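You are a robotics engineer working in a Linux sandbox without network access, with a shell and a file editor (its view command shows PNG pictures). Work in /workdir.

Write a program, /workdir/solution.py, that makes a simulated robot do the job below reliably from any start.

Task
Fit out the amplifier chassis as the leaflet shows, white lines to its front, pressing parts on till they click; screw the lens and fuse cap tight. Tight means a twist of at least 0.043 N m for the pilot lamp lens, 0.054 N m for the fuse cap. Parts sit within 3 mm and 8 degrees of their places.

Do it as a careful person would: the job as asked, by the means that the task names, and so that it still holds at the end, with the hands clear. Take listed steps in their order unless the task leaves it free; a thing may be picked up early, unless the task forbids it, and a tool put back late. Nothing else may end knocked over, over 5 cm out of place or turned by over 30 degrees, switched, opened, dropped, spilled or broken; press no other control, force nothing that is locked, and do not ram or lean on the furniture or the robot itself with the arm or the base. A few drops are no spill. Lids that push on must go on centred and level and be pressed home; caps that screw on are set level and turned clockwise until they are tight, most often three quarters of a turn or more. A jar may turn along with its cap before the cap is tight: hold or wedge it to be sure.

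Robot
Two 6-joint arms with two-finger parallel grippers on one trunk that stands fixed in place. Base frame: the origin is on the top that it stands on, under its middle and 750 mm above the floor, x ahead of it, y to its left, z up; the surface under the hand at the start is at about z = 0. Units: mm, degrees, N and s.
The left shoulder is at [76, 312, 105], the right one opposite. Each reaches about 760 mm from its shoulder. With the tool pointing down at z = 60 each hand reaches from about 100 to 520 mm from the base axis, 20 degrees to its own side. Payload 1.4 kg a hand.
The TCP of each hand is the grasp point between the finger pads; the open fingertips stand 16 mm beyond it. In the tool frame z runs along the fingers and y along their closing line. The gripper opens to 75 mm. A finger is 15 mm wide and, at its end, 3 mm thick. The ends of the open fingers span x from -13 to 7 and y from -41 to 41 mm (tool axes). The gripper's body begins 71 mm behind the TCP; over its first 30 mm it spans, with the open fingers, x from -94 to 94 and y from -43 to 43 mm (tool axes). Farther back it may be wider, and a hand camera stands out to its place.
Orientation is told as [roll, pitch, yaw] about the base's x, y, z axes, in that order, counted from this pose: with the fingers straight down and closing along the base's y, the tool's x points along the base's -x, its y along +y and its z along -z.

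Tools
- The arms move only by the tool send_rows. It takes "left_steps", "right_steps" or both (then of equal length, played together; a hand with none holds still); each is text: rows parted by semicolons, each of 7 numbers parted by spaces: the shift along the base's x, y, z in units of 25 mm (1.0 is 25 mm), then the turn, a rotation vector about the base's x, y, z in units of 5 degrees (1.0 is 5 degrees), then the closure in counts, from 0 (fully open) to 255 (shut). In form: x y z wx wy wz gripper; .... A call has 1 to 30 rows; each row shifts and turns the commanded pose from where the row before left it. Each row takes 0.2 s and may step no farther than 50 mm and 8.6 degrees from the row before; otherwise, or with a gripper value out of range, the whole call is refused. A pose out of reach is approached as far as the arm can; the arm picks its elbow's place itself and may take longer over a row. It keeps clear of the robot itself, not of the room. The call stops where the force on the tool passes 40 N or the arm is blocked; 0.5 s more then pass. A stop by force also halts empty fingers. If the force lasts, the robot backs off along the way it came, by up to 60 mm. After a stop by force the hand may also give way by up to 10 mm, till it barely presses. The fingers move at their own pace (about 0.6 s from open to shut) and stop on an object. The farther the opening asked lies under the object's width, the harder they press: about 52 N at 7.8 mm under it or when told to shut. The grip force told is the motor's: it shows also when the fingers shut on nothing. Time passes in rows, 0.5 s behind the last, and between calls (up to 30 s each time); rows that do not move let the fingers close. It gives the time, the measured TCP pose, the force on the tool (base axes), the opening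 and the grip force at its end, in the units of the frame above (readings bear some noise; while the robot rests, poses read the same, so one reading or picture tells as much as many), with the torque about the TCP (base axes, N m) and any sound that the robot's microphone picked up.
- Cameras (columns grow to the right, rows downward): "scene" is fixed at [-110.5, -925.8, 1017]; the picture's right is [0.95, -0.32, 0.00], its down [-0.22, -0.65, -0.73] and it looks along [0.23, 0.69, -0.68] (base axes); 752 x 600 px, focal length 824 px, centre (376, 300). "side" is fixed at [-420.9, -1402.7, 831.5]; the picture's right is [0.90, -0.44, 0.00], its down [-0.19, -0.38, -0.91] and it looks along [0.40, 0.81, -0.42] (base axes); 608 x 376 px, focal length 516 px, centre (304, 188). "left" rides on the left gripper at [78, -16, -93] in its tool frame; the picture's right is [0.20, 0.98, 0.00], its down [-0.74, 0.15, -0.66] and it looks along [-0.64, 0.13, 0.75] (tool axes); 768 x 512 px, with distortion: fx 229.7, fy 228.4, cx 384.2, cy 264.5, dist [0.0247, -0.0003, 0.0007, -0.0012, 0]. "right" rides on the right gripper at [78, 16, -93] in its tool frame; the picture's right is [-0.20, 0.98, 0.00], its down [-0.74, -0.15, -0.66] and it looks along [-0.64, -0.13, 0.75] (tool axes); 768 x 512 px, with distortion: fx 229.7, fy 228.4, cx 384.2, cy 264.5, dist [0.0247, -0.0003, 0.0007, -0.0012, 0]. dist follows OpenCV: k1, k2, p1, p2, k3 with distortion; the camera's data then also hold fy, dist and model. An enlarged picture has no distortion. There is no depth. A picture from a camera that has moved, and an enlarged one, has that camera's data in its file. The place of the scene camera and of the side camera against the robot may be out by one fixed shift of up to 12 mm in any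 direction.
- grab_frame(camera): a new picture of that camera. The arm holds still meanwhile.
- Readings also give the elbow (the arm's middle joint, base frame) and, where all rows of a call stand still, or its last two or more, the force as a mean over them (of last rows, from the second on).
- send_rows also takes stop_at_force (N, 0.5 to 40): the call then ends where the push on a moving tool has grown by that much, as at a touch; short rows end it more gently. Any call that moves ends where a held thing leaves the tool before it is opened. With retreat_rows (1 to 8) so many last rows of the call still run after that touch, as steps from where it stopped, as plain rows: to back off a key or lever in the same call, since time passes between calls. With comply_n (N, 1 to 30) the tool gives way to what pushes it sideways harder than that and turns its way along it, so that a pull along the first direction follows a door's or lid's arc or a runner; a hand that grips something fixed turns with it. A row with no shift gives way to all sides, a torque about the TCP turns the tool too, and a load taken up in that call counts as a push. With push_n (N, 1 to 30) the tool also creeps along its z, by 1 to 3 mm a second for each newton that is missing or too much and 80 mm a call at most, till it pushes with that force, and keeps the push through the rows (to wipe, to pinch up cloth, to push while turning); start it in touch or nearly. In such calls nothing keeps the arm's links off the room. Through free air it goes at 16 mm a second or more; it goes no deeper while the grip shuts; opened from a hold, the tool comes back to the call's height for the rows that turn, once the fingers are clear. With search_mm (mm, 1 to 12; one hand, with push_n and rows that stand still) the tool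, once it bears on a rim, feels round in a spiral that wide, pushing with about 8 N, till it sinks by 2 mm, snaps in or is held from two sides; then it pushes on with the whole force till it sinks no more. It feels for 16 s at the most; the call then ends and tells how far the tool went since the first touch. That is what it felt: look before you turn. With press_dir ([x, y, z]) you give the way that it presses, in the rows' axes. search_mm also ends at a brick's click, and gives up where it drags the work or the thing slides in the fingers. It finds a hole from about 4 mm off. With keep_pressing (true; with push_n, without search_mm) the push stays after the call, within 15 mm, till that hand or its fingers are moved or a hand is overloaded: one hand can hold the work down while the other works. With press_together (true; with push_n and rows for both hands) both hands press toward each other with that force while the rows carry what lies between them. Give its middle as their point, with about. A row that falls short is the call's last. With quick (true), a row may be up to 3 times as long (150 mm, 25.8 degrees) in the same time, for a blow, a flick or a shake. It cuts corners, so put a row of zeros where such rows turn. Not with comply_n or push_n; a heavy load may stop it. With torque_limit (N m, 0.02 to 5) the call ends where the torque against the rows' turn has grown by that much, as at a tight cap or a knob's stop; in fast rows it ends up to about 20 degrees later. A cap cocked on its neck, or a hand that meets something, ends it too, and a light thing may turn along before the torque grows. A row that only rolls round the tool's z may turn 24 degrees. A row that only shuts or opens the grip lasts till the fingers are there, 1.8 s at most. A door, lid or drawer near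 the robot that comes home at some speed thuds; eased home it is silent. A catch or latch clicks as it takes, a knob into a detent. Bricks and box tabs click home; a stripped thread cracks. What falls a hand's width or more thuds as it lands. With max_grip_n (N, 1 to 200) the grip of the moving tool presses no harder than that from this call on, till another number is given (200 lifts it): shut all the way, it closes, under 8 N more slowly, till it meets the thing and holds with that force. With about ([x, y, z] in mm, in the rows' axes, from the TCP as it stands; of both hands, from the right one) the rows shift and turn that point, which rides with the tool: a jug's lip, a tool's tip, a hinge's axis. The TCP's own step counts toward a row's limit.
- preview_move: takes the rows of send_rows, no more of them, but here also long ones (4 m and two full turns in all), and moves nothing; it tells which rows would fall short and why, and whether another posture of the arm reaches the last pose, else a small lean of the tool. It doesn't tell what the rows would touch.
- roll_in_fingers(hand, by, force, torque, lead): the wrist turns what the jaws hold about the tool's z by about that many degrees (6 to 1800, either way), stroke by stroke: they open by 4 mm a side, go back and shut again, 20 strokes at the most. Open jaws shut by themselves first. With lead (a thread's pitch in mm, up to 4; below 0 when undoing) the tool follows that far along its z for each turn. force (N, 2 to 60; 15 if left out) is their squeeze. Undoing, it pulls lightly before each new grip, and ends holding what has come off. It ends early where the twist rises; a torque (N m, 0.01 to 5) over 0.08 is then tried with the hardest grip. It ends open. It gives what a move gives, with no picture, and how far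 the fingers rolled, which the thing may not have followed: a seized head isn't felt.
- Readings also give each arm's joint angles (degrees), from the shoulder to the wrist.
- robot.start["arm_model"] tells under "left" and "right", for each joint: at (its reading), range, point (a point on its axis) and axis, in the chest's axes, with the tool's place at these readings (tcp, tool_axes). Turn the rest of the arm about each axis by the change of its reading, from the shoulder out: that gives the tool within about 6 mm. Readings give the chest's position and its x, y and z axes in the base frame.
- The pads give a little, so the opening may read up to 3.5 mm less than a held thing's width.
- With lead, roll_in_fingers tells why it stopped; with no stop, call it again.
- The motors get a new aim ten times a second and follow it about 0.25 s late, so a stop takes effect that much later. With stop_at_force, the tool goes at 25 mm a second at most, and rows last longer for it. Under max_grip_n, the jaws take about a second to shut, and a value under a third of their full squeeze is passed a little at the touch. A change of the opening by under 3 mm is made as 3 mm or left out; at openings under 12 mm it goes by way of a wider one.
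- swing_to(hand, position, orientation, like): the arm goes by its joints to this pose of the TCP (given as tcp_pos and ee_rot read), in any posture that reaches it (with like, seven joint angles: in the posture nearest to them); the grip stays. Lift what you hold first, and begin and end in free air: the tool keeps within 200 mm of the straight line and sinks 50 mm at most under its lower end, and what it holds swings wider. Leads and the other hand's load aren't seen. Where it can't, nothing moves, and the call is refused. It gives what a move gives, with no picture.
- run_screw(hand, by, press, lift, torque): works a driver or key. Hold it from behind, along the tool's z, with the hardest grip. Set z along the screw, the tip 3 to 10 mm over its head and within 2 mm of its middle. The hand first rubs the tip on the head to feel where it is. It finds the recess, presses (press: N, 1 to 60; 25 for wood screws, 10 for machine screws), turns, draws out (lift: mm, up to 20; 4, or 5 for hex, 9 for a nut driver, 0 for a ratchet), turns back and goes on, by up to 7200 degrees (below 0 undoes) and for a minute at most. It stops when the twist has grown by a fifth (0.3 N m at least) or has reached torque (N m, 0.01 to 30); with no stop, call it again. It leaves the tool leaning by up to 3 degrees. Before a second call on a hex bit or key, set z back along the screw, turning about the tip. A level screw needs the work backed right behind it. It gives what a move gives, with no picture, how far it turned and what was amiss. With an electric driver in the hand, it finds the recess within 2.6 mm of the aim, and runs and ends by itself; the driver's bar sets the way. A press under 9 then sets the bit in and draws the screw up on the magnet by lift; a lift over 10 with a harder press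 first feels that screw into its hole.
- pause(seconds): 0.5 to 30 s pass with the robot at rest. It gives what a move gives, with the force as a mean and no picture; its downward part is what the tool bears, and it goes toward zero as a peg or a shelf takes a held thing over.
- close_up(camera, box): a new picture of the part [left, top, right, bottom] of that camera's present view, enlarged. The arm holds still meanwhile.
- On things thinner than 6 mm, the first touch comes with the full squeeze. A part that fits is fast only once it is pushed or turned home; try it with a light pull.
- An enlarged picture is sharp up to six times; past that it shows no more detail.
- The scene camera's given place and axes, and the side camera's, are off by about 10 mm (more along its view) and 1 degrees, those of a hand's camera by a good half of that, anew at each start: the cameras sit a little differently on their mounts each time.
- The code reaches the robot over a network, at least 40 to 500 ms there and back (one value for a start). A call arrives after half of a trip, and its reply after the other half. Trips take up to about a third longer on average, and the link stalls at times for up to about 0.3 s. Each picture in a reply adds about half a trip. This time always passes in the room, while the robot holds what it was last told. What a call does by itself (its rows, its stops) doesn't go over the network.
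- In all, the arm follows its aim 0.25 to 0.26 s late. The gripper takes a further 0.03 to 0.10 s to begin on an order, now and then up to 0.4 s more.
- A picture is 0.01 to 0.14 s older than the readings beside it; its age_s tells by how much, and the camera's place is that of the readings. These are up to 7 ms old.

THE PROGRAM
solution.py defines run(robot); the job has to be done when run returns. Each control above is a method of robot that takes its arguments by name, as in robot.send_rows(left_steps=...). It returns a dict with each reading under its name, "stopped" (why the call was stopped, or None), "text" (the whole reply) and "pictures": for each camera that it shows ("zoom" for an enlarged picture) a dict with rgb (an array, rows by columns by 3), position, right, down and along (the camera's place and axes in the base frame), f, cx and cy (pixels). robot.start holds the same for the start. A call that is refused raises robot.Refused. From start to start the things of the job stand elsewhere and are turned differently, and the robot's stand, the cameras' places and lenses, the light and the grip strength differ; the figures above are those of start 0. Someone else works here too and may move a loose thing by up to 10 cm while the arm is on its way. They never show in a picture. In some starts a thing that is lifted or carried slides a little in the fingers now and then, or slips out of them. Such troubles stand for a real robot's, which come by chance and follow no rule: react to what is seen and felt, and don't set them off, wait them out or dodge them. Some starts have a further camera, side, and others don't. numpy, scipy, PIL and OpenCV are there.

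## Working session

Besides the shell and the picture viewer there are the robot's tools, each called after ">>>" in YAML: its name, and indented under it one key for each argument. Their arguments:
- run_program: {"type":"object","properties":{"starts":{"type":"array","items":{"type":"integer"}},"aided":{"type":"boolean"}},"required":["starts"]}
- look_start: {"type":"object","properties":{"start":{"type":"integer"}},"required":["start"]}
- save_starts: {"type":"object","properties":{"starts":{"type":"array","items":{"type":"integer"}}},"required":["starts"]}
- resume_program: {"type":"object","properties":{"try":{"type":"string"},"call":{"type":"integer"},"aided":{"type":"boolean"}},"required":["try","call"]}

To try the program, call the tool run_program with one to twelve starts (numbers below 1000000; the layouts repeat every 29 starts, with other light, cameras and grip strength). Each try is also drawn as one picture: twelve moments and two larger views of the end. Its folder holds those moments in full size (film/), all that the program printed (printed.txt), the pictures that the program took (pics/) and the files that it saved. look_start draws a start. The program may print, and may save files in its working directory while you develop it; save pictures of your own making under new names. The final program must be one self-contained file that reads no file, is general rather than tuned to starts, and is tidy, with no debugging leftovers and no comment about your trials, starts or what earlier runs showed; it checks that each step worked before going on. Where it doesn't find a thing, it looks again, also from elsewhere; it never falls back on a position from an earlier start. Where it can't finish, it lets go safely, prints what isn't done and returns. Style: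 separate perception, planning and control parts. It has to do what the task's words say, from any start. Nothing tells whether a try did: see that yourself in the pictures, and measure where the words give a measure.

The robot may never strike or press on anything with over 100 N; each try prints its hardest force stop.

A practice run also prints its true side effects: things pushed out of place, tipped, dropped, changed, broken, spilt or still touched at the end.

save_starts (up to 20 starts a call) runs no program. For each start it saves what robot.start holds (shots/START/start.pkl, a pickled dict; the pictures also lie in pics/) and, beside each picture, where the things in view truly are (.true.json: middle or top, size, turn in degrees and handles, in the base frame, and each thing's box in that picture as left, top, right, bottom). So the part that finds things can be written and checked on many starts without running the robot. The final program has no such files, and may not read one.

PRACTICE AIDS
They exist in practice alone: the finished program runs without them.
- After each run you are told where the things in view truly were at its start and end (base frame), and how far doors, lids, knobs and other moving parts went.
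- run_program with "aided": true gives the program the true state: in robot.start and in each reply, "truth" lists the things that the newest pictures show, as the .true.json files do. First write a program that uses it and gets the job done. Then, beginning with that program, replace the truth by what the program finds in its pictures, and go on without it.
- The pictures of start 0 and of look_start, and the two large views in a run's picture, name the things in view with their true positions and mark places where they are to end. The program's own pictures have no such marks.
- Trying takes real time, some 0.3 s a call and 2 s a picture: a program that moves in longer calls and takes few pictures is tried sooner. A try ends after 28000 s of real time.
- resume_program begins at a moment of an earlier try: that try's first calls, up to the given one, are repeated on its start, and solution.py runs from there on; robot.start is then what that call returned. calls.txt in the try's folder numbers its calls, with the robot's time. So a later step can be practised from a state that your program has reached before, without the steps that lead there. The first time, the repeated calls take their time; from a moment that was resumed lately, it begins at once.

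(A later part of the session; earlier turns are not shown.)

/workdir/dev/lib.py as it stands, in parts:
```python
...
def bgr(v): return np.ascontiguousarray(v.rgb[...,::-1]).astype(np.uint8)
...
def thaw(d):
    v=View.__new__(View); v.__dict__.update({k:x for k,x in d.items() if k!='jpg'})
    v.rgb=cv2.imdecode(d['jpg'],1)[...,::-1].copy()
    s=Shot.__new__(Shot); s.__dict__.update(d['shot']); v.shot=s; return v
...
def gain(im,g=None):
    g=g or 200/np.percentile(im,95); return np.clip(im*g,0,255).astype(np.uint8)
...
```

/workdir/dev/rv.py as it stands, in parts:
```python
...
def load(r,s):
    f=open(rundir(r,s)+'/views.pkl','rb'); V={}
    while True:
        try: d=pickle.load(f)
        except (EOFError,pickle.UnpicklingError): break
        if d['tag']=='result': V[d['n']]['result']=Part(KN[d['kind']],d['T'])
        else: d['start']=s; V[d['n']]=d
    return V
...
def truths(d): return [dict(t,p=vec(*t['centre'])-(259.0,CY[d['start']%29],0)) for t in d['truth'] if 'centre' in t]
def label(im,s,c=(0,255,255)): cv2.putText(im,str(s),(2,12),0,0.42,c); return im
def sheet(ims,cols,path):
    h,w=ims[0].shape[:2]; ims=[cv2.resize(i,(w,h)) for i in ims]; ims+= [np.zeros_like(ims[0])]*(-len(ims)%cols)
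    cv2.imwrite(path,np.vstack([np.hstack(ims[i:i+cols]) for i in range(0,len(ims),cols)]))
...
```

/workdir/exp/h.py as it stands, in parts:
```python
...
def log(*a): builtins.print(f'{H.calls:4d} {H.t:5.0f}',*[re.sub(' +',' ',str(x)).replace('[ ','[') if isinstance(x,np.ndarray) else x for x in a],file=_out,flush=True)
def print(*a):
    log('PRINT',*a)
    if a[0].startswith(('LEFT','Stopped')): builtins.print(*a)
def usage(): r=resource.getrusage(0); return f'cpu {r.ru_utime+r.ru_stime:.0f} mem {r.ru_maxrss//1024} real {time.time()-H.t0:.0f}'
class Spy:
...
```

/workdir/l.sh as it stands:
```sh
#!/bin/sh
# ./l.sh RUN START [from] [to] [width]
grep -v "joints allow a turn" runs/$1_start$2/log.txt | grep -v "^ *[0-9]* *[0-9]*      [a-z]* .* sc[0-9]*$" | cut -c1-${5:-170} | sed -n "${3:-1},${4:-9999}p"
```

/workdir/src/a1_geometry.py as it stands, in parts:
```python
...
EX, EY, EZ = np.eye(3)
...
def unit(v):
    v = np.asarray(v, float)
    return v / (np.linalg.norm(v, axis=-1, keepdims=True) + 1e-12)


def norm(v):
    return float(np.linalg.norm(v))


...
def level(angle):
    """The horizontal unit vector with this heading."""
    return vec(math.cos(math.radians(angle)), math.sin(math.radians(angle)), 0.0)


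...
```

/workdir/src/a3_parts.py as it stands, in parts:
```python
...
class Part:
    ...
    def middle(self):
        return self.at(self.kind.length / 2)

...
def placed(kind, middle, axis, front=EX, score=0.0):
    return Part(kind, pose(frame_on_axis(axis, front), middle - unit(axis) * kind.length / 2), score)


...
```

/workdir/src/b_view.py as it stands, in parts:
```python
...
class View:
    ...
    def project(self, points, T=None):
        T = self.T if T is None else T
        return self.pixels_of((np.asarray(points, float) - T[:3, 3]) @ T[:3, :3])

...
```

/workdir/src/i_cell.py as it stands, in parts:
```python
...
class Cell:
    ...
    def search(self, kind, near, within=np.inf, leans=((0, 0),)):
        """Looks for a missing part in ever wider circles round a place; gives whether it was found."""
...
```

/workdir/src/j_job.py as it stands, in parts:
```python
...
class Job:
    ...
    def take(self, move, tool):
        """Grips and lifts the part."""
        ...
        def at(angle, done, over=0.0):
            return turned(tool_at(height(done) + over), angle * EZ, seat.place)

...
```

View /workdir/v/b.png

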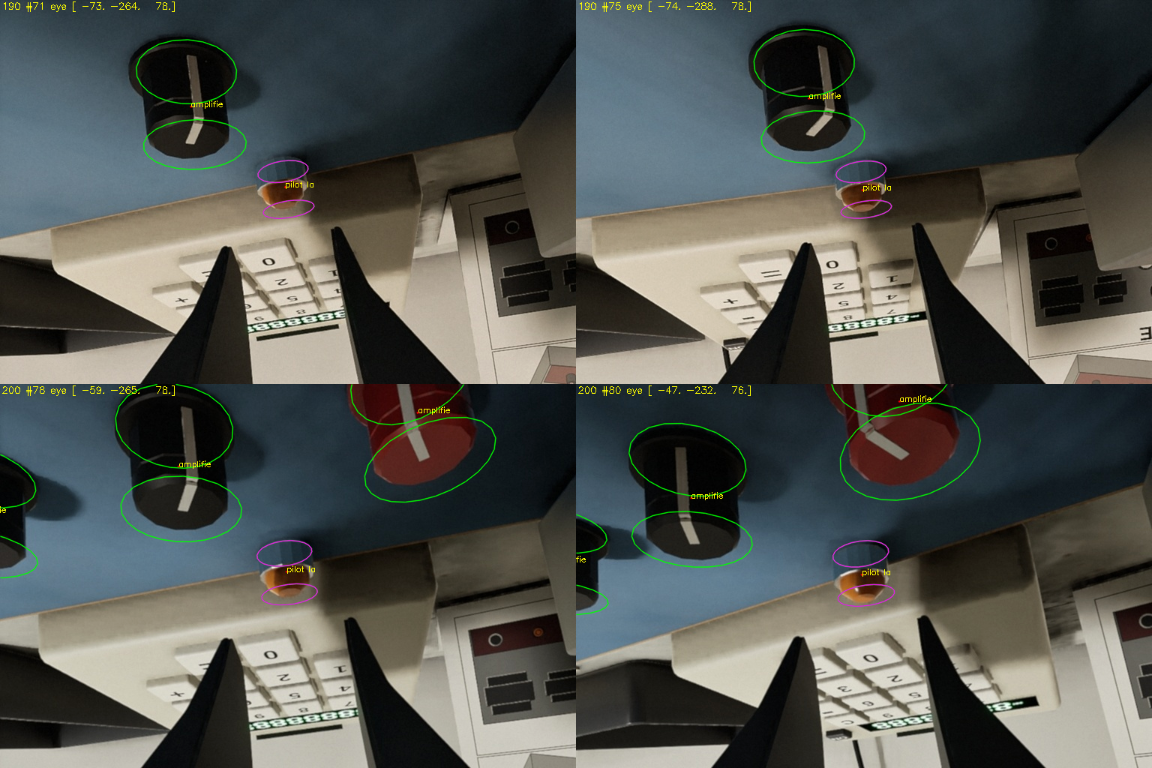

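View /workdir/v/a.png

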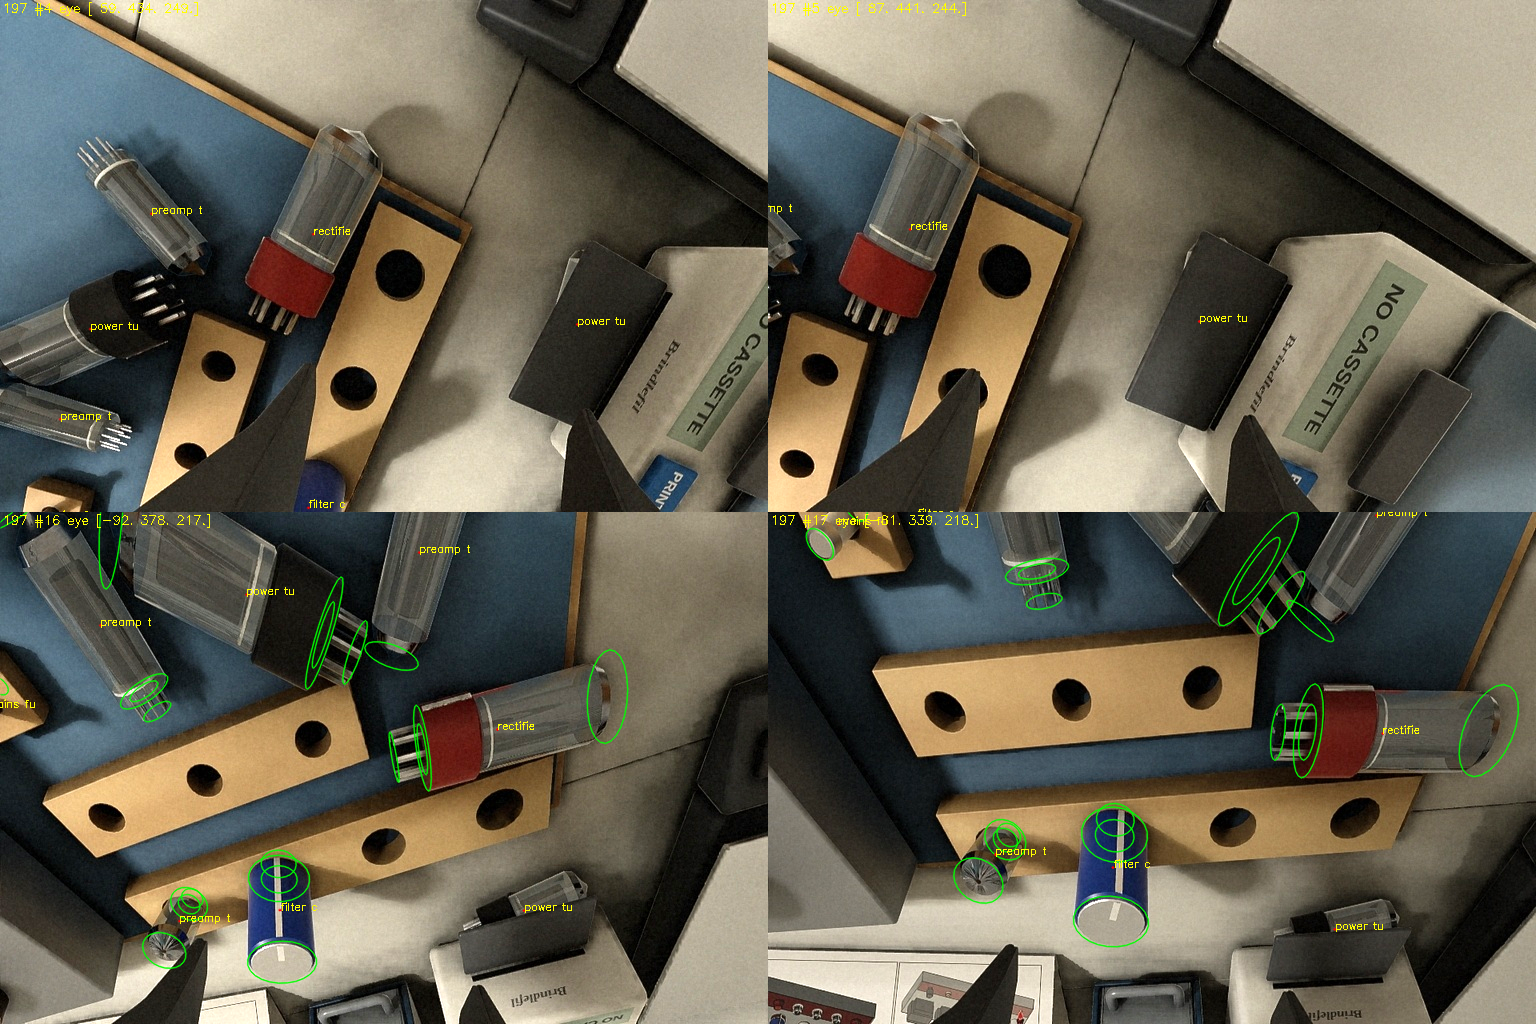

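```bash
cd /workdir; cat dev/p5.py; cat dev/p1.py | head -40; cat dev/p6.py
```

```text
import sys
ARGS=sys.argv[1:]; sys.argv=['x']
exec(open('/workdir/dev/p1.py').read().split("if __name__")[0])
ground=Ground(); random=np.random.default_rng(0)
for s in [int(a) for a in ARGS[0].split(',')]:
  for flip in (0,1):
    arms,parts=setup_truth(s,flip); n=0; T0=time.time()
    for seat in seats_in_order()[:int(ARGS[1])]:
        for step in range(5):
            options=[p for p in parts if p.kind is seat.kind and not p.fitted]
            if not options: print(s,seat.name,'no part'); break
            def pl(spare=12): return [Planner({a:Room(floors()+fixtures()+furniture()+[so for o in parts if o is not p for so in o.solids()]+a.stand()+arms[1-i].solids()) for i,a in enumerate(arms)},ground,p,seat,0.0,random,spare) for p in options]
            m=next_move(pl()); how=''
            if m is None: m=next_move(pl(),[Planner.rolled_aside]); how='roll'
            for spare in (12,7):
                if m is None: m=next_move([x.reach_in(e) for e in (0,1) for x in pl(spare)]); how=f'reach{spare}'
            if m is None: print('  ',s,flip,seat.kind.name,'NO MOVE',[(p.middle.round().tolist(),round(heading(p.axis))) for p in options]); parts.remove(options[0]); break
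            p=m.part; n+=1
            if how or m.gap<1.4*p.kind.radius: print('  ',s,flip,seat.kind.name,how,p.middle.round(),round(heading(p.axis)),f'gap {m.gap:.0f} cost {m.cost:.0f} lean {angle_between(m.grip[:3,2],-EZ):.0f}')
            p.T=m.place
            if m.seated: p.fitted=True; break
        else: print('  ',s,flip,seat.name,'LOOP')
    print(s,'moves',n,f'cpu {time.time()-T0:.0f}',flush=True)
exec(open('/workdir/dev/lib.py').read())
F={}
for n in 'ab': F.update(pickle.load(open(f'/workdir/dev/found{n}.pkl','rb')))
KN={k.name:k for k in KINDS}
class A:
    def __init__(s,name,st,x):
        s.name=name; s.kinematics=Kinematics(st['arm_model'][name],st['chest position']); s.model=ArmModel(s.kinematics,vec(260,120,0)); s.model.x=x
        s.foot=s.model.on_bench(s.kinematics.base*(1,1,0)); s.q=vec(50*s.kinematics.sign_of_side,-28,108,80,0,0)
    solids=Arm.solids; stand=Arm.stand_solids
def setup(s):
    st=pickle.load(open(f'/workdir/shots/{s}/start.pkl','rb')); D=data(SURVEY[s])
    arms=[A(n,st,D['x'][n]) for n in('left','right')]
    parts=[]
    for n in('left','right'):
        for name,T,sc,l in F[s,n]:
            p=Part(KN[name],T,sc); p.line_seen=l; parts.append(p)
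    parts.append(Part(FUSE,pose(p=FUSE_STAND*(1,1,0)+9*EZ)))
    if s==23:
        parts.append(placed(POWER,vec(165,441,15.5),level(115))); parts.append(placed(PREAMP,vec(67,253,37),unit(vec(-0.3,0.1,0.9))))
    return arms,parts
def setup_truth(s,flip=0):
    st=pickle.load(open(f'/workdir/shots/{s}/start.pkl','rb')); x=np.zeros(25); x[14]=120-CY[s]
    arms=[A(n,st,x.copy()) for n in('left','right')]; parts=[]; rnd=np.random.default_rng(s)
    kinds={v:k for k,v in NAMES.items() if 'knob' not in k.name}
    for t in truth(s):
        k=next((k for n,k in kinds.items() if t['name'].startswith(n)),None)
        if k is None or any(norm(p.middle-t['p'])<9 for p in parts): continue
        if t['tilt']<50: parts.append(placed(k,t['p'],EZ,level(t['yaw']-90))); parts[-1].line_seen=True
        else: parts.append(placed(k,t['p'],level(t['yaw']+90+180*((flip+rnd.integers(2))%2)),-EZ))
    for k in (BLACK_KNOB,)*3+(RED_KNOB,)*2+(CAP,LENS,FUSE):
        while sum(p.kind is k for p in parts)<k.count:
            p=Part(k,pose(rot(EZ*rnd.uniform(0,360)),FUSE_STAND*(1,1,0)+9*EZ if k is FUSE else (rnd.uniform(-105,75),rnd.uniform(-440,-230),9))); p.line_seen=True
            if k is FUSE or all(overlap(p,o)<-12 for o in parts): parts.append(p)
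    return arms,parts
if __name__=='__main__':
  ground=Ground(); random=np.random.default_rng(0)
  for s in [int(a) for a in sys.argv[1].split(',')]:
    arms,parts=setup(s); print('=== layout',s,CY[s]); n=0; T0=time.time()
    for seat in leaflet():
        for step in range(5):
import sys
sys.argv=['x']
exec(open('/workdir/dev/p1.py').read().split("if __name__")[0])
ground=Ground(); random=np.random.default_rng(0)
arms,parts=setup_truth(16,0); seat=seats_in_order()[4]
p=[q for q in parts if q.kind is PREAMP and q.middle[1]>500][0]
rooms={a:Room(floors()+fixtures()+furniture()+a.stand()+arms[1-i].solids()) for i,a in enumerate(arms)}
pl=Planner(rooms,ground,p,seat,0.0,random,12); arm=arms[0]
for flip in (1,-1):
  for spin in range(-180,180,10):
    g=np.array([(spin,flip,28.5,d,a) for d in (8,10,12,13) for a in (-4,-2,0,2,4)],float); G=end_grips_at(*g.T); tools=p.T@G
    m,c=pl.room_for_hand(arm,tools,57); k=np.argmax(c)
    if tools[0,2,2]<-0.2: 
        b=hand_balls(69,1); D=rooms[arm].distances(apply(tools[k],b[:,:3]))-b[:,3:]; i,j=np.unravel_index(D.argmin(),D.shape)
        print(flip,spin,'z',tools[0,:3,2],'x',tools[0,:3,0],'margin %.0f clear %.1f'%(m[k],c[k]),g[k,3:],arm.model.rough_joints(tools[k:k+1])[0].round(),b[i].round(),j)
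```

```bash
cd /workdir; cat > dev/st3.py <<'E'
import sys,re,glob
run,kind=sys.argv[1],sys.argv[2]
for f in sorted(glob.glob(f'/workdir/runs/{run}_start*/log.txt')):
    L=open(f).read().split('\n'); s=f.split('start')[1].split('/')[0]; seat=take=''; 
    for i,l in enumerate(L):
        if ' SEAT ' in l and 'TAKE' not in l: seat=l[16:30]
        if 'TAKE' in l: take=l
        if 'inhand' in l and 'SEAT' in take and kind in l:
            j=i+1; rubs=[]; touch=''
            while j<len(L) and 'slip_past' not in L[j] and 'inhand' not in L[j] and 'TAKE' not in L[j]:
                if ' rub ' in L[j]: rubs.append(re.search(r'foot\[(.*?)\]',L[j])[1].split()[2])
                if 'glide' in L[j] and not touch: touch=re.search(r'foot\[(.*?)\]',L[j])[1].split()[2]
                j+=1
            m=re.search(r'like (\S+).*?(err.*)?$',l)
            print(s,seat[:8],take.split()[3][0],re.search(r'lean\d+ h\d+',take)[0],'SLID' if 'SLID' in l else '',re.search(r'by (\[.*?\])',l)[1],m[1],m[2] or '','|',touch,'>',' '.join(rubs),L[j].split()[-1][0])
E
python dev/st3.py 029 kno
```

```text
174 shaft 1  l lean12 h21  [2.7 0.4 1.5] 0.32 err [ 1.3 0.6 -1.2] t1 dl0 | 66.8 >  T
174 shaft 2  l lean0 h22  [-2.2 -1.5 -0. ] 0.70 err [ 0.7 -0.6 -0.8] t1 dl-2 | 71.4 > 66.9 T
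174 shaft 3  l lean0 h22  [-3.1 -0.7 0.3] 0.73 err [-0.7 -0.3 0.4] t1 dl-2 | 64.6 >  T
174 shaft 4  l lean0 h22  [-3. 0.4 0.1] 0.79  | 71.5 > 65.6 T
174 shaft 5  r lean0 h23  [-1.5 1. -0.6] 0.64  | 71. > 63.3 T
175 shaft 1  l lean0 h22  [1.9 -0.7 -0.3] 0.73  | 64.9 >  T
175 shaft 2  l lean12 h21  [1.9 1.6 0.8] 0.66 err [ 0.1 0.6 -0.5] t0 dl1 | 67.2 >  T
175 shaft 3  l lean0 h25  [1.6 -0. -0.3] 0.80 err [-0. -0.6 -1.4] t0 dl-2 | 71.2 > 67.7 T
175 shaft 4  l lean0 h22  [2.5 -0.3 -0.8] 0.75  | 68. >  T
175 shaft 5  l lean0 h22  [1.3 2.4 -0.8] 0.57 err [ 0.2 -0. -0.9] t1 dl-1 | 66.4 >  T
179 shaft 1  l lean0 h22  [1.9 -0.8 -0.4] 0.76 err [-0.1 -0.2 -0.6] t0 dl-0 | 66.5 >  T
179 shaft 2  l lean12 h27  [3.2 1.4 1.1] 0.78 err [-0.1 -0.7 0.6] t0 dl1 | 64.6 >  T
179 shaft 3  l lean12 h21  [2. -3.2 0.7] 0.73 err [-0. -0.5 -0.7] t0 dl-3 | 68.6 >  T
179 shaft 4  l lean0 h22  [1. -1.3 -0.6] 0.86  | 69.9 > 69.9 67.2 69.9 68.9 69.7 F
179 shaft 4  l lean0 h22  [-0.3 -0. -0. ] 0.81  | 69.9 > 70. 67.2 66.2 T
179 shaft 5  l lean0 h22  [1.4 1. -0.7] 0.55  | 65.6 >  T
180 shaft 1  l lean0 h22  [0.5 3. 0.7] 0.69  | 66.2 >  T
180 shaft 2  l lean12 h21  [1. 2.3 1. ] 0.90 err [ 0.7 1. -1.1] t0 dl1 | 66.9 >  T
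180 shaft 3  l lean12 h26  [1.5 0.3 -0.3] 0.81 err [ 1.4 -1.1 -2. ] t0 dl0 | 70.4 > 70.8 70.8 70.7 70.6 70.7 F
180 shaft 3  l lean12 h26  [-0.4 -0.5 -0.3] 0.89 err [ 1.4 -2.4 -2.8] t1 dl-1 | 70.6 > 70.4 70.3 70.4 70.3 70.1 F
180 shaft 3  l lean12 h26  [0.5 -0.3 -0.5] 0.83 err [ 1.3 -2.2 -3.5] t0 dl-1 |  >  d
180 shaft 3  l lean12 h26  [0.9 0.4 0. ] 0.94 err [ 2.9 2. -2.6] t1 dl-3 | 9.4 >  t
180 shaft 3  l lean12 h21  [-0.4 1.7 0. ] 0.87 err [ 0.1 1.3 -0.4] t1 dl-1 | 71.4 > 71.2 71.3 67.6 T
180 shaft 4  l lean0 h22  [-0. -0.9 -0.3] 0.87  | 71. > 71.3 67.2 T
180 shaft 5  l lean0 h22  [1.7 0.3 -0.4] 0.57 err [ 0.7 0.2 -1.6] t1 dl2 | 71.5 > 71.5 67.1 T
183 shaft 1  l lean12 h21  [-0. -1.8 -0.2] 0.61 err [ 0.2 -1.5 -1.1] t1 dl-2 | 71.7 > 70.3 70.1 68.8 T
183 shaft 2  l lean12 h21  [-1.1 0.3 -0.6] 0.79 err [ 0.6 1.9 -2.2] t0 dl-1 | 71.1 > 71.1 71.2 70.3 71. 71. F
183 shaft 2  l lean12 h21  [0.3 -0.1 -0.4] 0.83 err [ 0.7 3.1 -2.9] t0 dl-0 | 70.6 > 70.5 70.6 70.5 65. T
183 shaft 3  l lean12 h21 SLID [1.4 -6.5 -1.2] 0.87 err [ 0.5 -3.1 -3.2] t1 dl-1 | 69.2 > 69.1 69.1 69.2 69.1 69.1 F
183 shaft 3  l lean12 h21  [0. -0.2 0.3] 0.79 err [ 1.6 -3.6 -4. ] t1 dl-2 | 69.2 > 69.3 69.5 69.4 68.6 69.4 F
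183 shaft 3  l lean12 h21  [0. 0.2 -0.3] 0.80 err [ 1.2 -3.4 -3.8] t1 dl-2 |  >  d
183 shaft 3  l lean12 h21  [-2.5 -1.1 -0.3] 0.83 err [-0.3 4.6 -3.7] t1 dl-1 | 9.3 >  t
183 shaft 3  l lean0 h25  [0.1 -2.5 -0.3] 0.86 err [-0.5 0.5 -0.7] t0 dl-0 | 65.1 >  T
183 shaft 4  l lean12 h21  [-0.2 -1.1 -0.2] 0.69 err [-0.8 -1.5 -1.3] t0 dl-1 | 71.2 > 67.2 T
183 shaft 5  l lean0 h22  [-0.3 -0.9 -0.4] 0.54  | 71.4 > 67.9 T
187 shaft 1  l lean0 h22  [-1.3 3.5 0.7] 0.70 err [-0.6 0.6 -0.5] t3 dl1 | 67.4 >  T
187 shaft 2  l lean12 h21  [0.1 2.9 1. ] 0.85 err [ 1.2 0.6 -1.8] t2 dl4 | 71. > 71.2 71.4 66.8 T
187 shaft 3  l lean12 h24  [-0.1 -0.1 -0.3] 0.86 err [ 1.4 -1.2 -1.4] t0 dl0 | 66.1 >  T
187 shaft 4  l lean0 h22  [-0.7 -1.3 -0.2] 0.84 err [-0.2 0.2 -0.2] t1 dl-2 | 66.8 >  T
187 shaft 5  l lean0 h22  [-0.4 0.9 -1. ] 0.62  | 71.4 > 71.3 71.3 68.4 T
189 shaft 1  l lean0 h22  [-1.2 0.3 -0.5] 0.61  | 65.9 >  T
189 shaft 2  l lean12 h21  [-3.3 -0.1 0. ] 0.71 err [-0.8 -1.8 -1.1] t0 dl-16 |  >  d
189 shaft 2  l lean12 h21  [0. -0.9 -0.6] 0.68 err [-0.9 -1.7 -1.2] t0 dl-16 |  >  d
189 shaft 2  l lean12 h21  [-1.4 1.6 0.5] 0.84 err [ 0.2 1.3 -0.9] t1 dl-0 | 8.5 >  t
189 shaft 2  l lean0 h22  [-0.6 2.8 -1.5] 0.83 err [-0.2 -1.5 -1.5] t1 dl-0 | 65.9 >  T
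189 shaft 3  r lean12 h21  [-0.2 1.1 -0.3] 0.81 err [ 0.8 2. -1.6] t0 dl2 | 71.6 > 61.2 T
189 shaft 4  r lean12 h21  [1.2 2.5 0. ] 0.68 err [ 1.5 0.9 -1.2] t1 dl0 | 70.6 > 71.1 70.9 66.2 T
189 shaft 5  r lean0 h22  [0.2 1.1 -0.3] 0.55 err [-0.8 0.8 -0.8] t1 dl-3 | 67.6 >  T
190 shaft 1  l lean12 h21  [-1.5 0.4 -1.3] 0.52 err [ 2.1 0.6 -1.6] t0 dl1 | 70.3 > 70.3 69.8 69. 66.7 T
190 shaft 2  l lean0 h22  [-3.4 -0.8 -0.6] 0.80 err [-0.2 -0.1 0.3] t1 dl0 | 65.2 >  T
190 shaft 3  l lean12 h22  [0.2 2. 0. ] 0.84 err [-0.8 -0.6 -1.9] t0 dl-2 | 65. >  T
190 shaft 4  r lean0 h22  [-1.5 1.1 0.2] 0.77  | 69.6 > 62.3 T
190 shaft 5  r lean0 h23  [-0.5 0.2 -0.5] 0.39  |  >  l
190 shaft 5  r lean0 h23  [0.5 -0.3 -0.6] 0.55  |  >  l
190 shaft 5  r lean0 h23  [-0.8 2. 0.4] 0.84  | 9.2 >  t
190 shaft 5  r lean0 h25  [-1.4 1.8 0.4] 0.56  | 68. >  T
191 shaft 1  l lean12 h22  [-1.1 2.5 -0.3] 0.75 err [ 0.1 -1.4 -1.4] t0 dl-1 | 66.1 >  T
191 shaft 2  l lean0 h22  [-1.6 -2.2 0.4] 0.79 err [-0.5 -0.6 -0.6] t2 dl1 | 66.8 >  T
191 shaft 3  l lean0 h23  [-2.1 -0.2 0. ] 0.82  | 66.1 >  T
191 shaft 4  r lean12 h21  [0.3 1. 0.2] 0.79 err [-0.1 0.9 -0.8] t2 dl0 | 71.8 > 61.2 T
191 shaft 5  r lean0 h28  [-0.6 0.4 -0.9] 0.58  | 71.1 > 62.3 T
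200 shaft 1  l lean12 h21  [0.1 -2.2 -0. ] 0.52 err [ 0.5 -1.6 -1.4] t0 dl-1 | 71.1 > 71.3 71.2 71.1 71.4 67.5 T
200 shaft 2  l lean0 h22  [-1.3 0.5 -0.6] 0.79 err [ 0.2 -0.5 -1.2] t0 dl-1 | 71. > 66.9 T
200 shaft 3  l lean12 h22  [0.7 2.1 0.1] 0.85 err [0.3 0.2 0.5] t0 dl4 | 66.4 >  T
200 shaft 4  r lean12 h21  [0.6 0.2 -0.5] 0.78 err [ 1.6 0.8 -1.9] t0 dl1 | 71. > 61.1 T
200 shaft 5  r lean0 h22  [0.6 1.6 -0.5] 0.58  | 64. >  T
```

```bash
cd /workdir; grep -H "inhand.*kno" runs/029_start{180,183,200,189}/log.txt | cut -c15-175 | grep err; cat > dev/t74.py <<'E'
exec(open('/workdir/dev/rv.py').read())
ims=[]
def outline(im,v,p,c,s,o):
    for h,r,_ in p.kind.outline:
        if r>4:
            P=np.array([p.at(h)+r*p.T[:3,:3]@level(a) for a in range(0,361,10)]); cv2.polylines(im,[(((v.project(P)-o)*s-0.5)*8).astype(np.int32)],False,c,1,cv2.LINE_AA,3)
for a in sys.argv[2:]:
    s,n=map(int,a.split(':')); d=load(int(sys.argv[1]),s)[n]; v=thaw(d); p=d['result']
    t=min(truths(d),key=lambda t:norm(t['p']-p.middle)); c=v.project(p.middle[None])[0].astype(int); w=70; o=c-w; k=3
    im=cv2.resize(gain(bgr(v)[o[1]:o[1]+2*w,o[0]:o[0]+2*w]),None,fx=k,fy=k,interpolation=cv2.INTER_CUBIC); raw=im.copy()
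    outline(im,v,p,(255,0,255),k,o); outline(im,v,placed(p.kind,t['p']-0.7*EZ,p.axis),(0,255,0),k,o)
    ims+=[label(raw,a),label(im,f"{(p.middle-t['p']).round(1)} ray {unit(p.middle-v.eye).round(2)}")]
sheet(ims,4,'v/a.png')
E
```

```text
180/log.txt: 815  1500   inhand #98 cam0.3  by [1.1 -0.8 -0.4] like 0.84 black kno [ -47.5 -276.6 34.5] t0.6 l93 | err [ 1.5 -0.6 -0.5] t1 dl2
180/log.txt: 835  1542   inhand #100 cam0.4  by [1. 2.3 1. ] like 0.90 black kno [-58.3 118. 89.9] t0.2 l-179 | err [ 0.7 1. -1.1] t0 dl1
180/log.txt: 867  1592   inhand #104 cam0.3  by [1.5 0.3 -0.3] like 0.81 black kno [-57.6 69.9 85. ] t0.3 l-180 | err [ 1.4 -1.1 -2. ] t0 dl0
180/log.txt: 886  1643   inhand #105 cam0.3  by [-0.4 -0.5 -0.3] like 0.89 black kno [-58.6 68.6 88.2] t0.3 l180 | err [ 1.4 -2.4 -2.8] t1 dl-1
180/log.txt: 903  1692   inhand #106 cam0.6  by [0.5 -0.3 -0.5] like 0.83 black kno [-60.7 72.8 103.5] t0.6 l-180 | err [ 1.3 -2.2 -3.5] t0 dl-1
180/log.txt: 906  1701   inhand #107 cam0.8  by [0.9 0.4 0. ] like 0.94 black kno [-62.1 311. 35.4] t0.6 l-92 | err [ 2.9 2. -2.6] t1 dl-3
180/log.txt: 939  1752   inhand #111 cam0.4  by [-0.4 1.7 0. ] like 0.87 black kno [-57.9 70.3 91.6] t0.8 l179 | err [ 0.1 1.3 -0.4] t1 dl-1
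180/log.txt:1008  1891   inhand #119 cam0.7  by [1.7 1.5 0. ] like 0.72 red knob [ -3.1 -244.4 32.8] t0.2 l164 | err [ 0.9 0.6 -0.2] t0 dl1
180/log.txt:1026  1918   inhand #121 cam0.4  by [1.7 0.3 -0.4] like 0.57 red knob [-56.3 -28.8 89.4] t0.6 l-179 | err [ 0.7 0.2 -1.6] t1 dl2
183/log.txt: 832  1268   inhand #101 cam0.3  by [-0. -1.8 -0.2] like 0.61 red knob [-56.8 162.5 92.9] t0.8 l174 | err [ 0.2 -1.5 -1.1] t1 dl-2
183/log.txt: 861  1327   inhand #104 cam0.5  by [-1.1 0.3 -0.6] like 0.79 black kno [-59.4 115.9 86.8] t0.7 l-176 | err [ 0.6 1.9 -2.2] t0 dl-1
183/log.txt: 880  1373   inhand #105 cam0.4  by [0.3 -0.1 -0.4] like 0.83 black kno [-58.3 117.1 89.1] t0.2 l-178 | err [ 0.7 3.1 -2.9] t0 dl-0
183/log.txt: 906  1430   inhand #108 cam0.2 SLID by [1.4 -6.5 -1.2] like 0.87 black kno [-56.5 60.9 91.8] t0.4 l178 | err [ 0.5 -3.1 -3.2] t1 dl-1
183/log.txt: 924  1475   inhand #109 cam0.5  by [0. -0.2 0.3] like 0.79 black kno [-59.4 69.4 88. ] t0.1 l178 | err [ 1.6 -3.6 -4. ] t1 dl-2
183/log.txt: 945  1523   inhand #110 cam0.3  by [0. 0.2 -0.3] like 0.80 black kno [-57.8 72.6 103.2] t0.4 l180 | err [ 1.2 -3.4 -3.8] t1 dl-2
183/log.txt: 949  1532   inhand #111 cam0.4  by [-2.5 -1.1 -0.3] like 0.83 black kno [-96.3 277.6 34.3] t0.3 l-14 | err [-0.3 4.6 -3.7] t1 dl-1
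183/log.txt: 969  1558   inhand #113 cam0.3  by [0.1 -2.5 -0.3] like 0.86 black kno [-59.5 66.5 90.3] t0.2 l180 | err [-0.5 0.5 -0.7] t0 dl-0
183/log.txt: 991  1586   inhand #116 cam0.5  by [-0.2 -1.1 -0.2] like 0.69 black kno [-59.8 19.5 87.7] t0.3 l177 | err [-0.8 -1.5 -1.3] t0 dl-1
200/log.txt: 784  1381   inhand #93 cam0.5  by [0.1 -2.2 -0. ] like 0.52 red knob [-58.5 162.4 87.6] t0.5 l176 | err [ 0.5 -1.6 -1.4] t0 dl-1
200/log.txt: 815  1451   inhand #96 unplaced cam0.0  by [-0.3 -1.7 -0.6] like 0.73 black kno [ -64.9 -231.5 33.9] t0.4 l167 | err [-0.9 -0.5 -1.1] t0 dl-0
200/log.txt: 834  1485   inhand #98 cam0.5  by [-1.3 0.5 -0.6] like 0.79 black kno [-60.8 115.5 89.8] t0.3 l177 | err [ 0.2 -0.5 -1.2] t0 dl-1
200/log.txt: 857  1525   inhand #101 cam0.5  by [0.7 2.1 0.1] like 0.85 black kno [-58.7 69.2 89.5] t0.3 l-175 | err [0.3 0.2 0.5] t0 dl4
200/log.txt: 883  1567   inhand #104 cam0.1  by [0.6 0.2 -0.5] like 0.78 black kno [-56.4 20.8 91.1] t0.2 l180 | err [ 1.6 0.8 -1.9] t0 dl1
189/log.txt:1031  1650   inhand #126 cam0.3  by [-3.3 -0.1 0. ] like 0.71 black kno [-61.8 117.2 86.9] t0.4 l157? | err [-0.8 -1.8 -1.1] t0 dl-16
189/log.txt:1034  1652   inhand #127 cam0.4  by [0. -0.9 -0.6] like 0.68 black kno [-58.9 121.3 105.8] t0.2 l157? | err [-0.9 -1.7 -1.2] t0 dl-16
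189/log.txt:1038  1662   inhand #128 cam0.7  by [-1.4 1.6 0.5] like 0.84 black kno [-51.8 401.3 35.1] t0.2 l45 | err [ 0.2 1.3 -0.9] t1 dl-0
189/log.txt:1057  1688   inhand #130 cam0.3  by [-0.6 2.8 -1.5] like 0.83 black kno [-60.2 119.5 86.5] t0.3 l179 | err [-0.2 -1.5 -1.5] t1 dl-0
189/log.txt:1080  1720   inhand #133 cam0.5  by [-0.2 1.1 -0.3] like 0.81 black kno [-58.2 70. 90.4] t0.2 l169 | err [ 0.8 2. -1.6] t0 dl2
189/log.txt:1102  1757   inhand #136 cam0.1  by [1.2 2.5 0. ] like 0.68 black kno [-56.5 21.9 92.8] t0.2 l166 | err [ 1.5 0.9 -1.2] t1 dl0
189/log.txt:1129  1807   inhand #139 cam0.4  by [1. 1.5 -1. ] like 0.75 red knob [ 40.2 -287.4 35.2] t0.2 l20 | err [ 0.2 -0.4 0.2] t2 dl-1
189/log.txt:1147  1834   inhand #141 cam0.3  by [0.2 1.1 -0.3] like 0.55 red knob [-56.8 -26.2 91.2] t0.6 l177 | err [-0.8 0.8 -0.8] t1 dl-3
```

```bash
cd /workdir; python dev/t74.py 29 180:105 183:105 183:109 189:126 200:104 200:98
```

```text
(no output)
```

View /workdir/v/a.png

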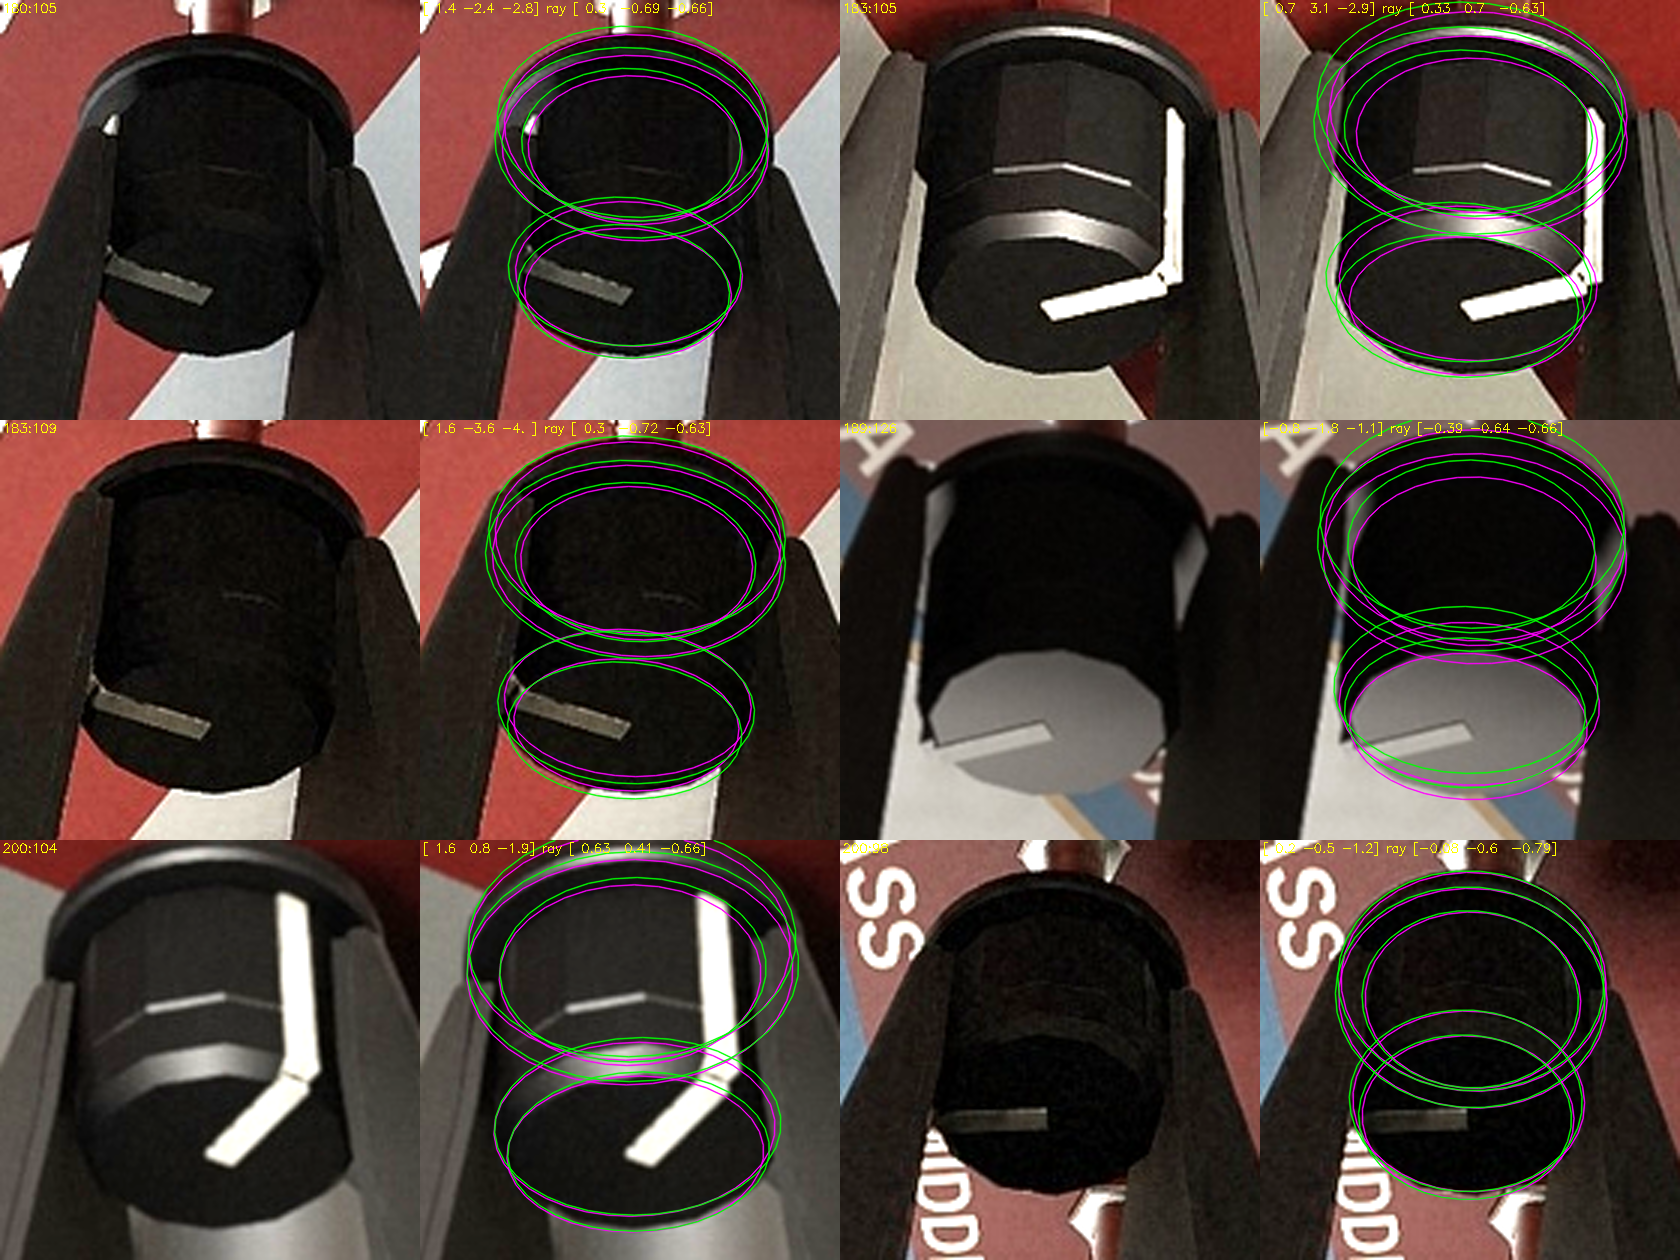

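```bash
cd /workdir; ./l.sh 029 180 1 9999 170 | sed -n '/^ 867 /,/^ 88[0-5] .*slip_past/p'; ./l.sh 029 179 1 9999 170 | sed -n '/^ 862 /,/^ 914 /p' | sed -n '5,36p'; ./l.sh 029 200 1 9999 170 | sed -n '/^ 784 /,/^ 80[0-9] .*release/p'
```

```text
 867  1592   inhand #104 cam0.3  by [1.5 0.3 -0.3] like 0.81 black kno [-57.6 69.9 85. ] t0.3 l-180 | err [ 1.4 -1.1 -2. ] t0 dl0
 871  1598     glide 1 foot[-59.4 68.6 70.4] t0.5 F[-0.4 1.5 8.2] Mz-0.07 gap17.8 g59 aim[0.6 0.4 -5.4]
 872  1604     rub 1.5 foot[-61. 67.2 70.8] t0.3 F[-0.3 0.5 5.4] Mz-0.01 gap17.8 g59 aim[-3. 2.6 -5.4]
 873  1611     rub 1.5 foot[-63.8 66.7 70.8] t1.0 F[-0.1 -0.1 7.5] Mz-0.01 gap17.8 g59 aim[-0.4 2.8 -5.4]
 874  1618     rub 0.7 foot[-64.3 68. 70.7] t0.6 F[-0.1 -1. 7.5] Mz-0.02 gap17.8 g59 aim[0.2 1.9 -5.2]
 875  1625     rub 2.5 foot[-64.3 66.5 70.6] t1.0 F[-0.2 -0.4 5.9] Mz-0.05 gap17.8 g59 aim[0.1 3. -5.1]
 877  1632     rub 1.0 foot[-61.3 68.4 70.7] t0.3 F[-0.2 0. 7.1] Mz0.00 gap17.8 g58 aim[-2.5 1.4 -5.2]
 878  1634     glide 1 foot[-61.9 73.6 71.7] t0.7 F[0.1 -0.3 0.2] Mz0.02 gap17.8 g59 aim[1.2 1.9 0.2]
 879  1635     glide 1 foot[-61.9 66.7 70.9] t1.1 F[-0.1 0.8 2. ] Mz0.00 gap17.8 g58 aim[4.6 -3.9 1. ]
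 880  1637     glide 2 foot[-61.6 68.4 70.6] t0.3 F[0. -0.2 7.4] Mz0.03 gap17.8 g59 aim[2.6 0.4 -3.7]
 880  1637   is_caught False
 880  1637   slip_past False
 871  1378   taken foot[-4.2 -271.4 28.3] t0.5 F[0.3 0.1 -1.1] Mz0.01 gap22.7 g50 aim[-0.3 -1.4 4.9]
 874  1385   inhand #106 cam0.5  by [1. -1.3 -0.6] like 0.86 black kno [-57.6 18.3 92.6] t0.3 l-180
 879  1390     glide 1 foot[-57.8 20. 69.9] t0.5 F[-1.3 -0.2 1.7] Mz-0.01 gap22.7 g50 aim[-1. 0.9 -4.9]
 880  1391     glide 1 foot[-57.7 25.9 71.6] t0.7 F[-0.5 -1.1 0.3] Mz-0.01 gap22.7 g50 aim[0.6 1.5 -0.4]
 881  1393     glide 1 foot[-61. 13.9 71.9] t0.4 F[0.1 -0.2 -1.2] Mz0.00 gap22.7 g50 aim[-0.1 0.3 -0.8]
 882  1394     glide 2 foot[-59. 19.4 69.6] t0.4 F[0. -0.1 -0.8] Mz-0.01 gap22.7 g50 aim[-0.1 1.5 -3.5]
 882  1394   is_caught False
 883  1400     rub 1.5 foot[-61. 20.4 69.9] t0.2 F[-2. -0.1 3.8] Mz0.02 gap22.7 g50 aim[-1.8 -0.4 -5.4]
 884  1407     rub 1.5 foot[-59.5 19.2 67.2] t0.8 F[1. -1. 0.9] Mz0.00 gap22.7 g50 aim[-3.5 0.6 -2.8]
 885  1414     rub 0.7 foot[-61.4 18.1 69.9] t1.0 F[0.5 -1.9 2.4] Mz-0.02 gap22.7 g50 aim[-1.5 1.6 -5.4]
 886  1420     rub 2.5 foot[-59.9 19. 68.9] t0.8 F[0.4 0.3 1.1] Mz-0.02 gap22.7 g50 aim[-3. 0.7 -4.5]
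 888  1428     rub 1.0 foot[-61.2 19.6 69.7] t0.6 F[-0.9 -0.7 6.4] Mz-0.04 gap22.7 g50 aim[-1.7 0.3 -5.3]
 889  1429     glide 1 foot[-57.3 25.7 72.1] t0.5 F[-0.9 0.3 -0.3] Mz-0.05 gap22.7 g50 aim[0.4 1.8 -1.2]
 890  1430     glide 1 foot[-61.9 15.1 71.2] t0.2 F[0. 0.1 0.5] Mz0.03 gap22.7 g50 aim[0.9 -0.9 -0.2]
 891  1432     glide 2 foot[-59. 19.4 69. ] t0.6 F[-1.1 -0.9 1.6] Mz0.02 gap22.7 g50 aim[0.1 1.4 -3. ]
 891  1432   is_caught False
 891  1432   slip_past False
 892  1433     glide 1 foot[-59. 20.4 76.2] t0.3 F[-0.5 0.4 -0.6] Mz0.01 gap22.7 g50 aim[0.1 0.5 0.8]
 892  1433   is_stuck False
 896  1435   inhand #107 cam0.4  by [-0.3 -0. -0. ] like 0.81 black kno [-59.5 19.9 89.7] t0.5 l177
 901  1440     glide 1 foot[-58.4 20.6 69.9] t0.4 F[-0.6 -1.3 5.5] Mz0.02 gap22.7 g50 aim[-0.4 0.3 -4.9]
 902  1441     glide 1 foot[-55.9 26.4 71.6] t0.5 F[1.4 -0.9 0.2] Mz0.04 gap22.7 g50 aim[-1.4 1.3 -0.5]
 903  1442     glide 1 foot[-61.4 16.3 71.2] t0.0 F[0.6 0.9 -1. ] Mz-0.01 gap22.7 g50 aim[0.8 -2.1 -0.1]
 904  1444     glide 2 foot[-58.4 20.1 69.2] t0.4 F[0.3 -0.9 2.8] Mz-0.03 gap22.7 g50 aim[-0.6 0.7 -3.1]
 904  1444   is_caught False
 905  1450     rub 1.5 foot[-62.4 19.3 70. ] t0.9 F[-1.5 -1.7 5.4] Mz0.03 gap22.7 g50 aim[-0.4 0.5 -5.5]
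 906  1457     rub 1.5 foot[-60. 19.3 67.2] t0.6 F[1. -0.1 0.5] Mz0.01 gap22.7 g50 aim[-2.7 0.5 -2.7]
 907  1463     rub 0.7 foot[-60.2 19. 66.2] t0.7 F[0.3 1. -0.9] Mz0.00 gap22.7 g50 aim[-2.5 0.8 -1.7]
 907  1463   slip_past True
 908  1465   press 12 foot[-60.1 18.2 59.5] t1.2 F[1.4 -0.3 4.4] Mz-0.01 gap22.7 g50 aim[-8.1 0.3 -6. ] 
 909  1466    > heard: snap
 909  1466   press 20 foot[-60.2 18.4 57.4] t0.9 F[-0.1 -0.6 17.9] Mz0.06 gap22.7 g50 aim[-14.6 -0.7 -18.6] CLICK
 784  1381   inhand #93 cam0.5  by [0.1 -2.2 -0. ] like 0.52 red knob [-58.5 162.4 87.6] t0.5 l176 | err [ 0.5 -1.6 -1.4] t0 dl-1
 789  1387     glide 1 foot[-59.3 165.1 71.1] t0.6 F[-0.6 0.3 6.9] Mz0.04 gap21.6 g59 aim[0.5 -0.1 -6.1]
 790  1394     rub 1.5 foot[-60.6 164.7 71.3] t0.5 F[-0.2 -1.1 4.6] Mz0.00 gap21.6 g59 aim[-4. 2. -5.3]
 791  1400     rub 1.5 foot[-60.4 163.9 71.2] t0.5 F[0.7 -0.7 6.4] Mz0.00 gap21.6 g59 aim[-4.2 2.4 -5.2]
 792  1407     rub 0.7 foot[-60.2 163.8 71.1] t0.5 F[-0.3 -0.1 7.6] Mz-0.04 gap21.6 g58 aim[-4.4 2.9 -5.1]
 793  1414     rub 2.5 foot[-59.5 165.7 71.4] t0.4 F[-0.3 0.6 5.4] Mz-0.02 gap21.6 g59 aim[-5. 1.1 -5.4]
 795  1421     rub 1.0 foot[-58.3 163.8 67.5] t0.2 F[1.3 -1.2 1. ] Mz0.02 gap21.6 g59 aim[-6.2 2.7 -1.5]
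 795  1421   slip_past True
 796  1422   press 12 foot[-59.2 163.9 60.8] t0.7 F[0.2 -1.1 5.8] Mz-0.01 gap21.6 g60 aim[-13.6 5. -5.3] 
 797  1424   press 20 foot[-59.7 164.4 58.9] t0.5 F[0.6 -0.4 17.6] Mz-0.02 gap21.6 g59 aim[-22.9 7.8 -17.2] 
 798  1425    > heard: snap
 798  1425   press 28 foot[-61.5 164.7 55.8] t0.8 F[0.2 -1.4 24. ] Mz0.03 gap21.6 g59 aim[-31.5 10.3 -22.6] CLICK
 800  1428   release foot[-57.8 163.3 60. ] t0.2 F[-0.9 0.8 -0.4] Mz0.02 gap21.9 g60 aim[-1.1 1.8 1.1] moved [-3.5 -0.8 -0.2]
```

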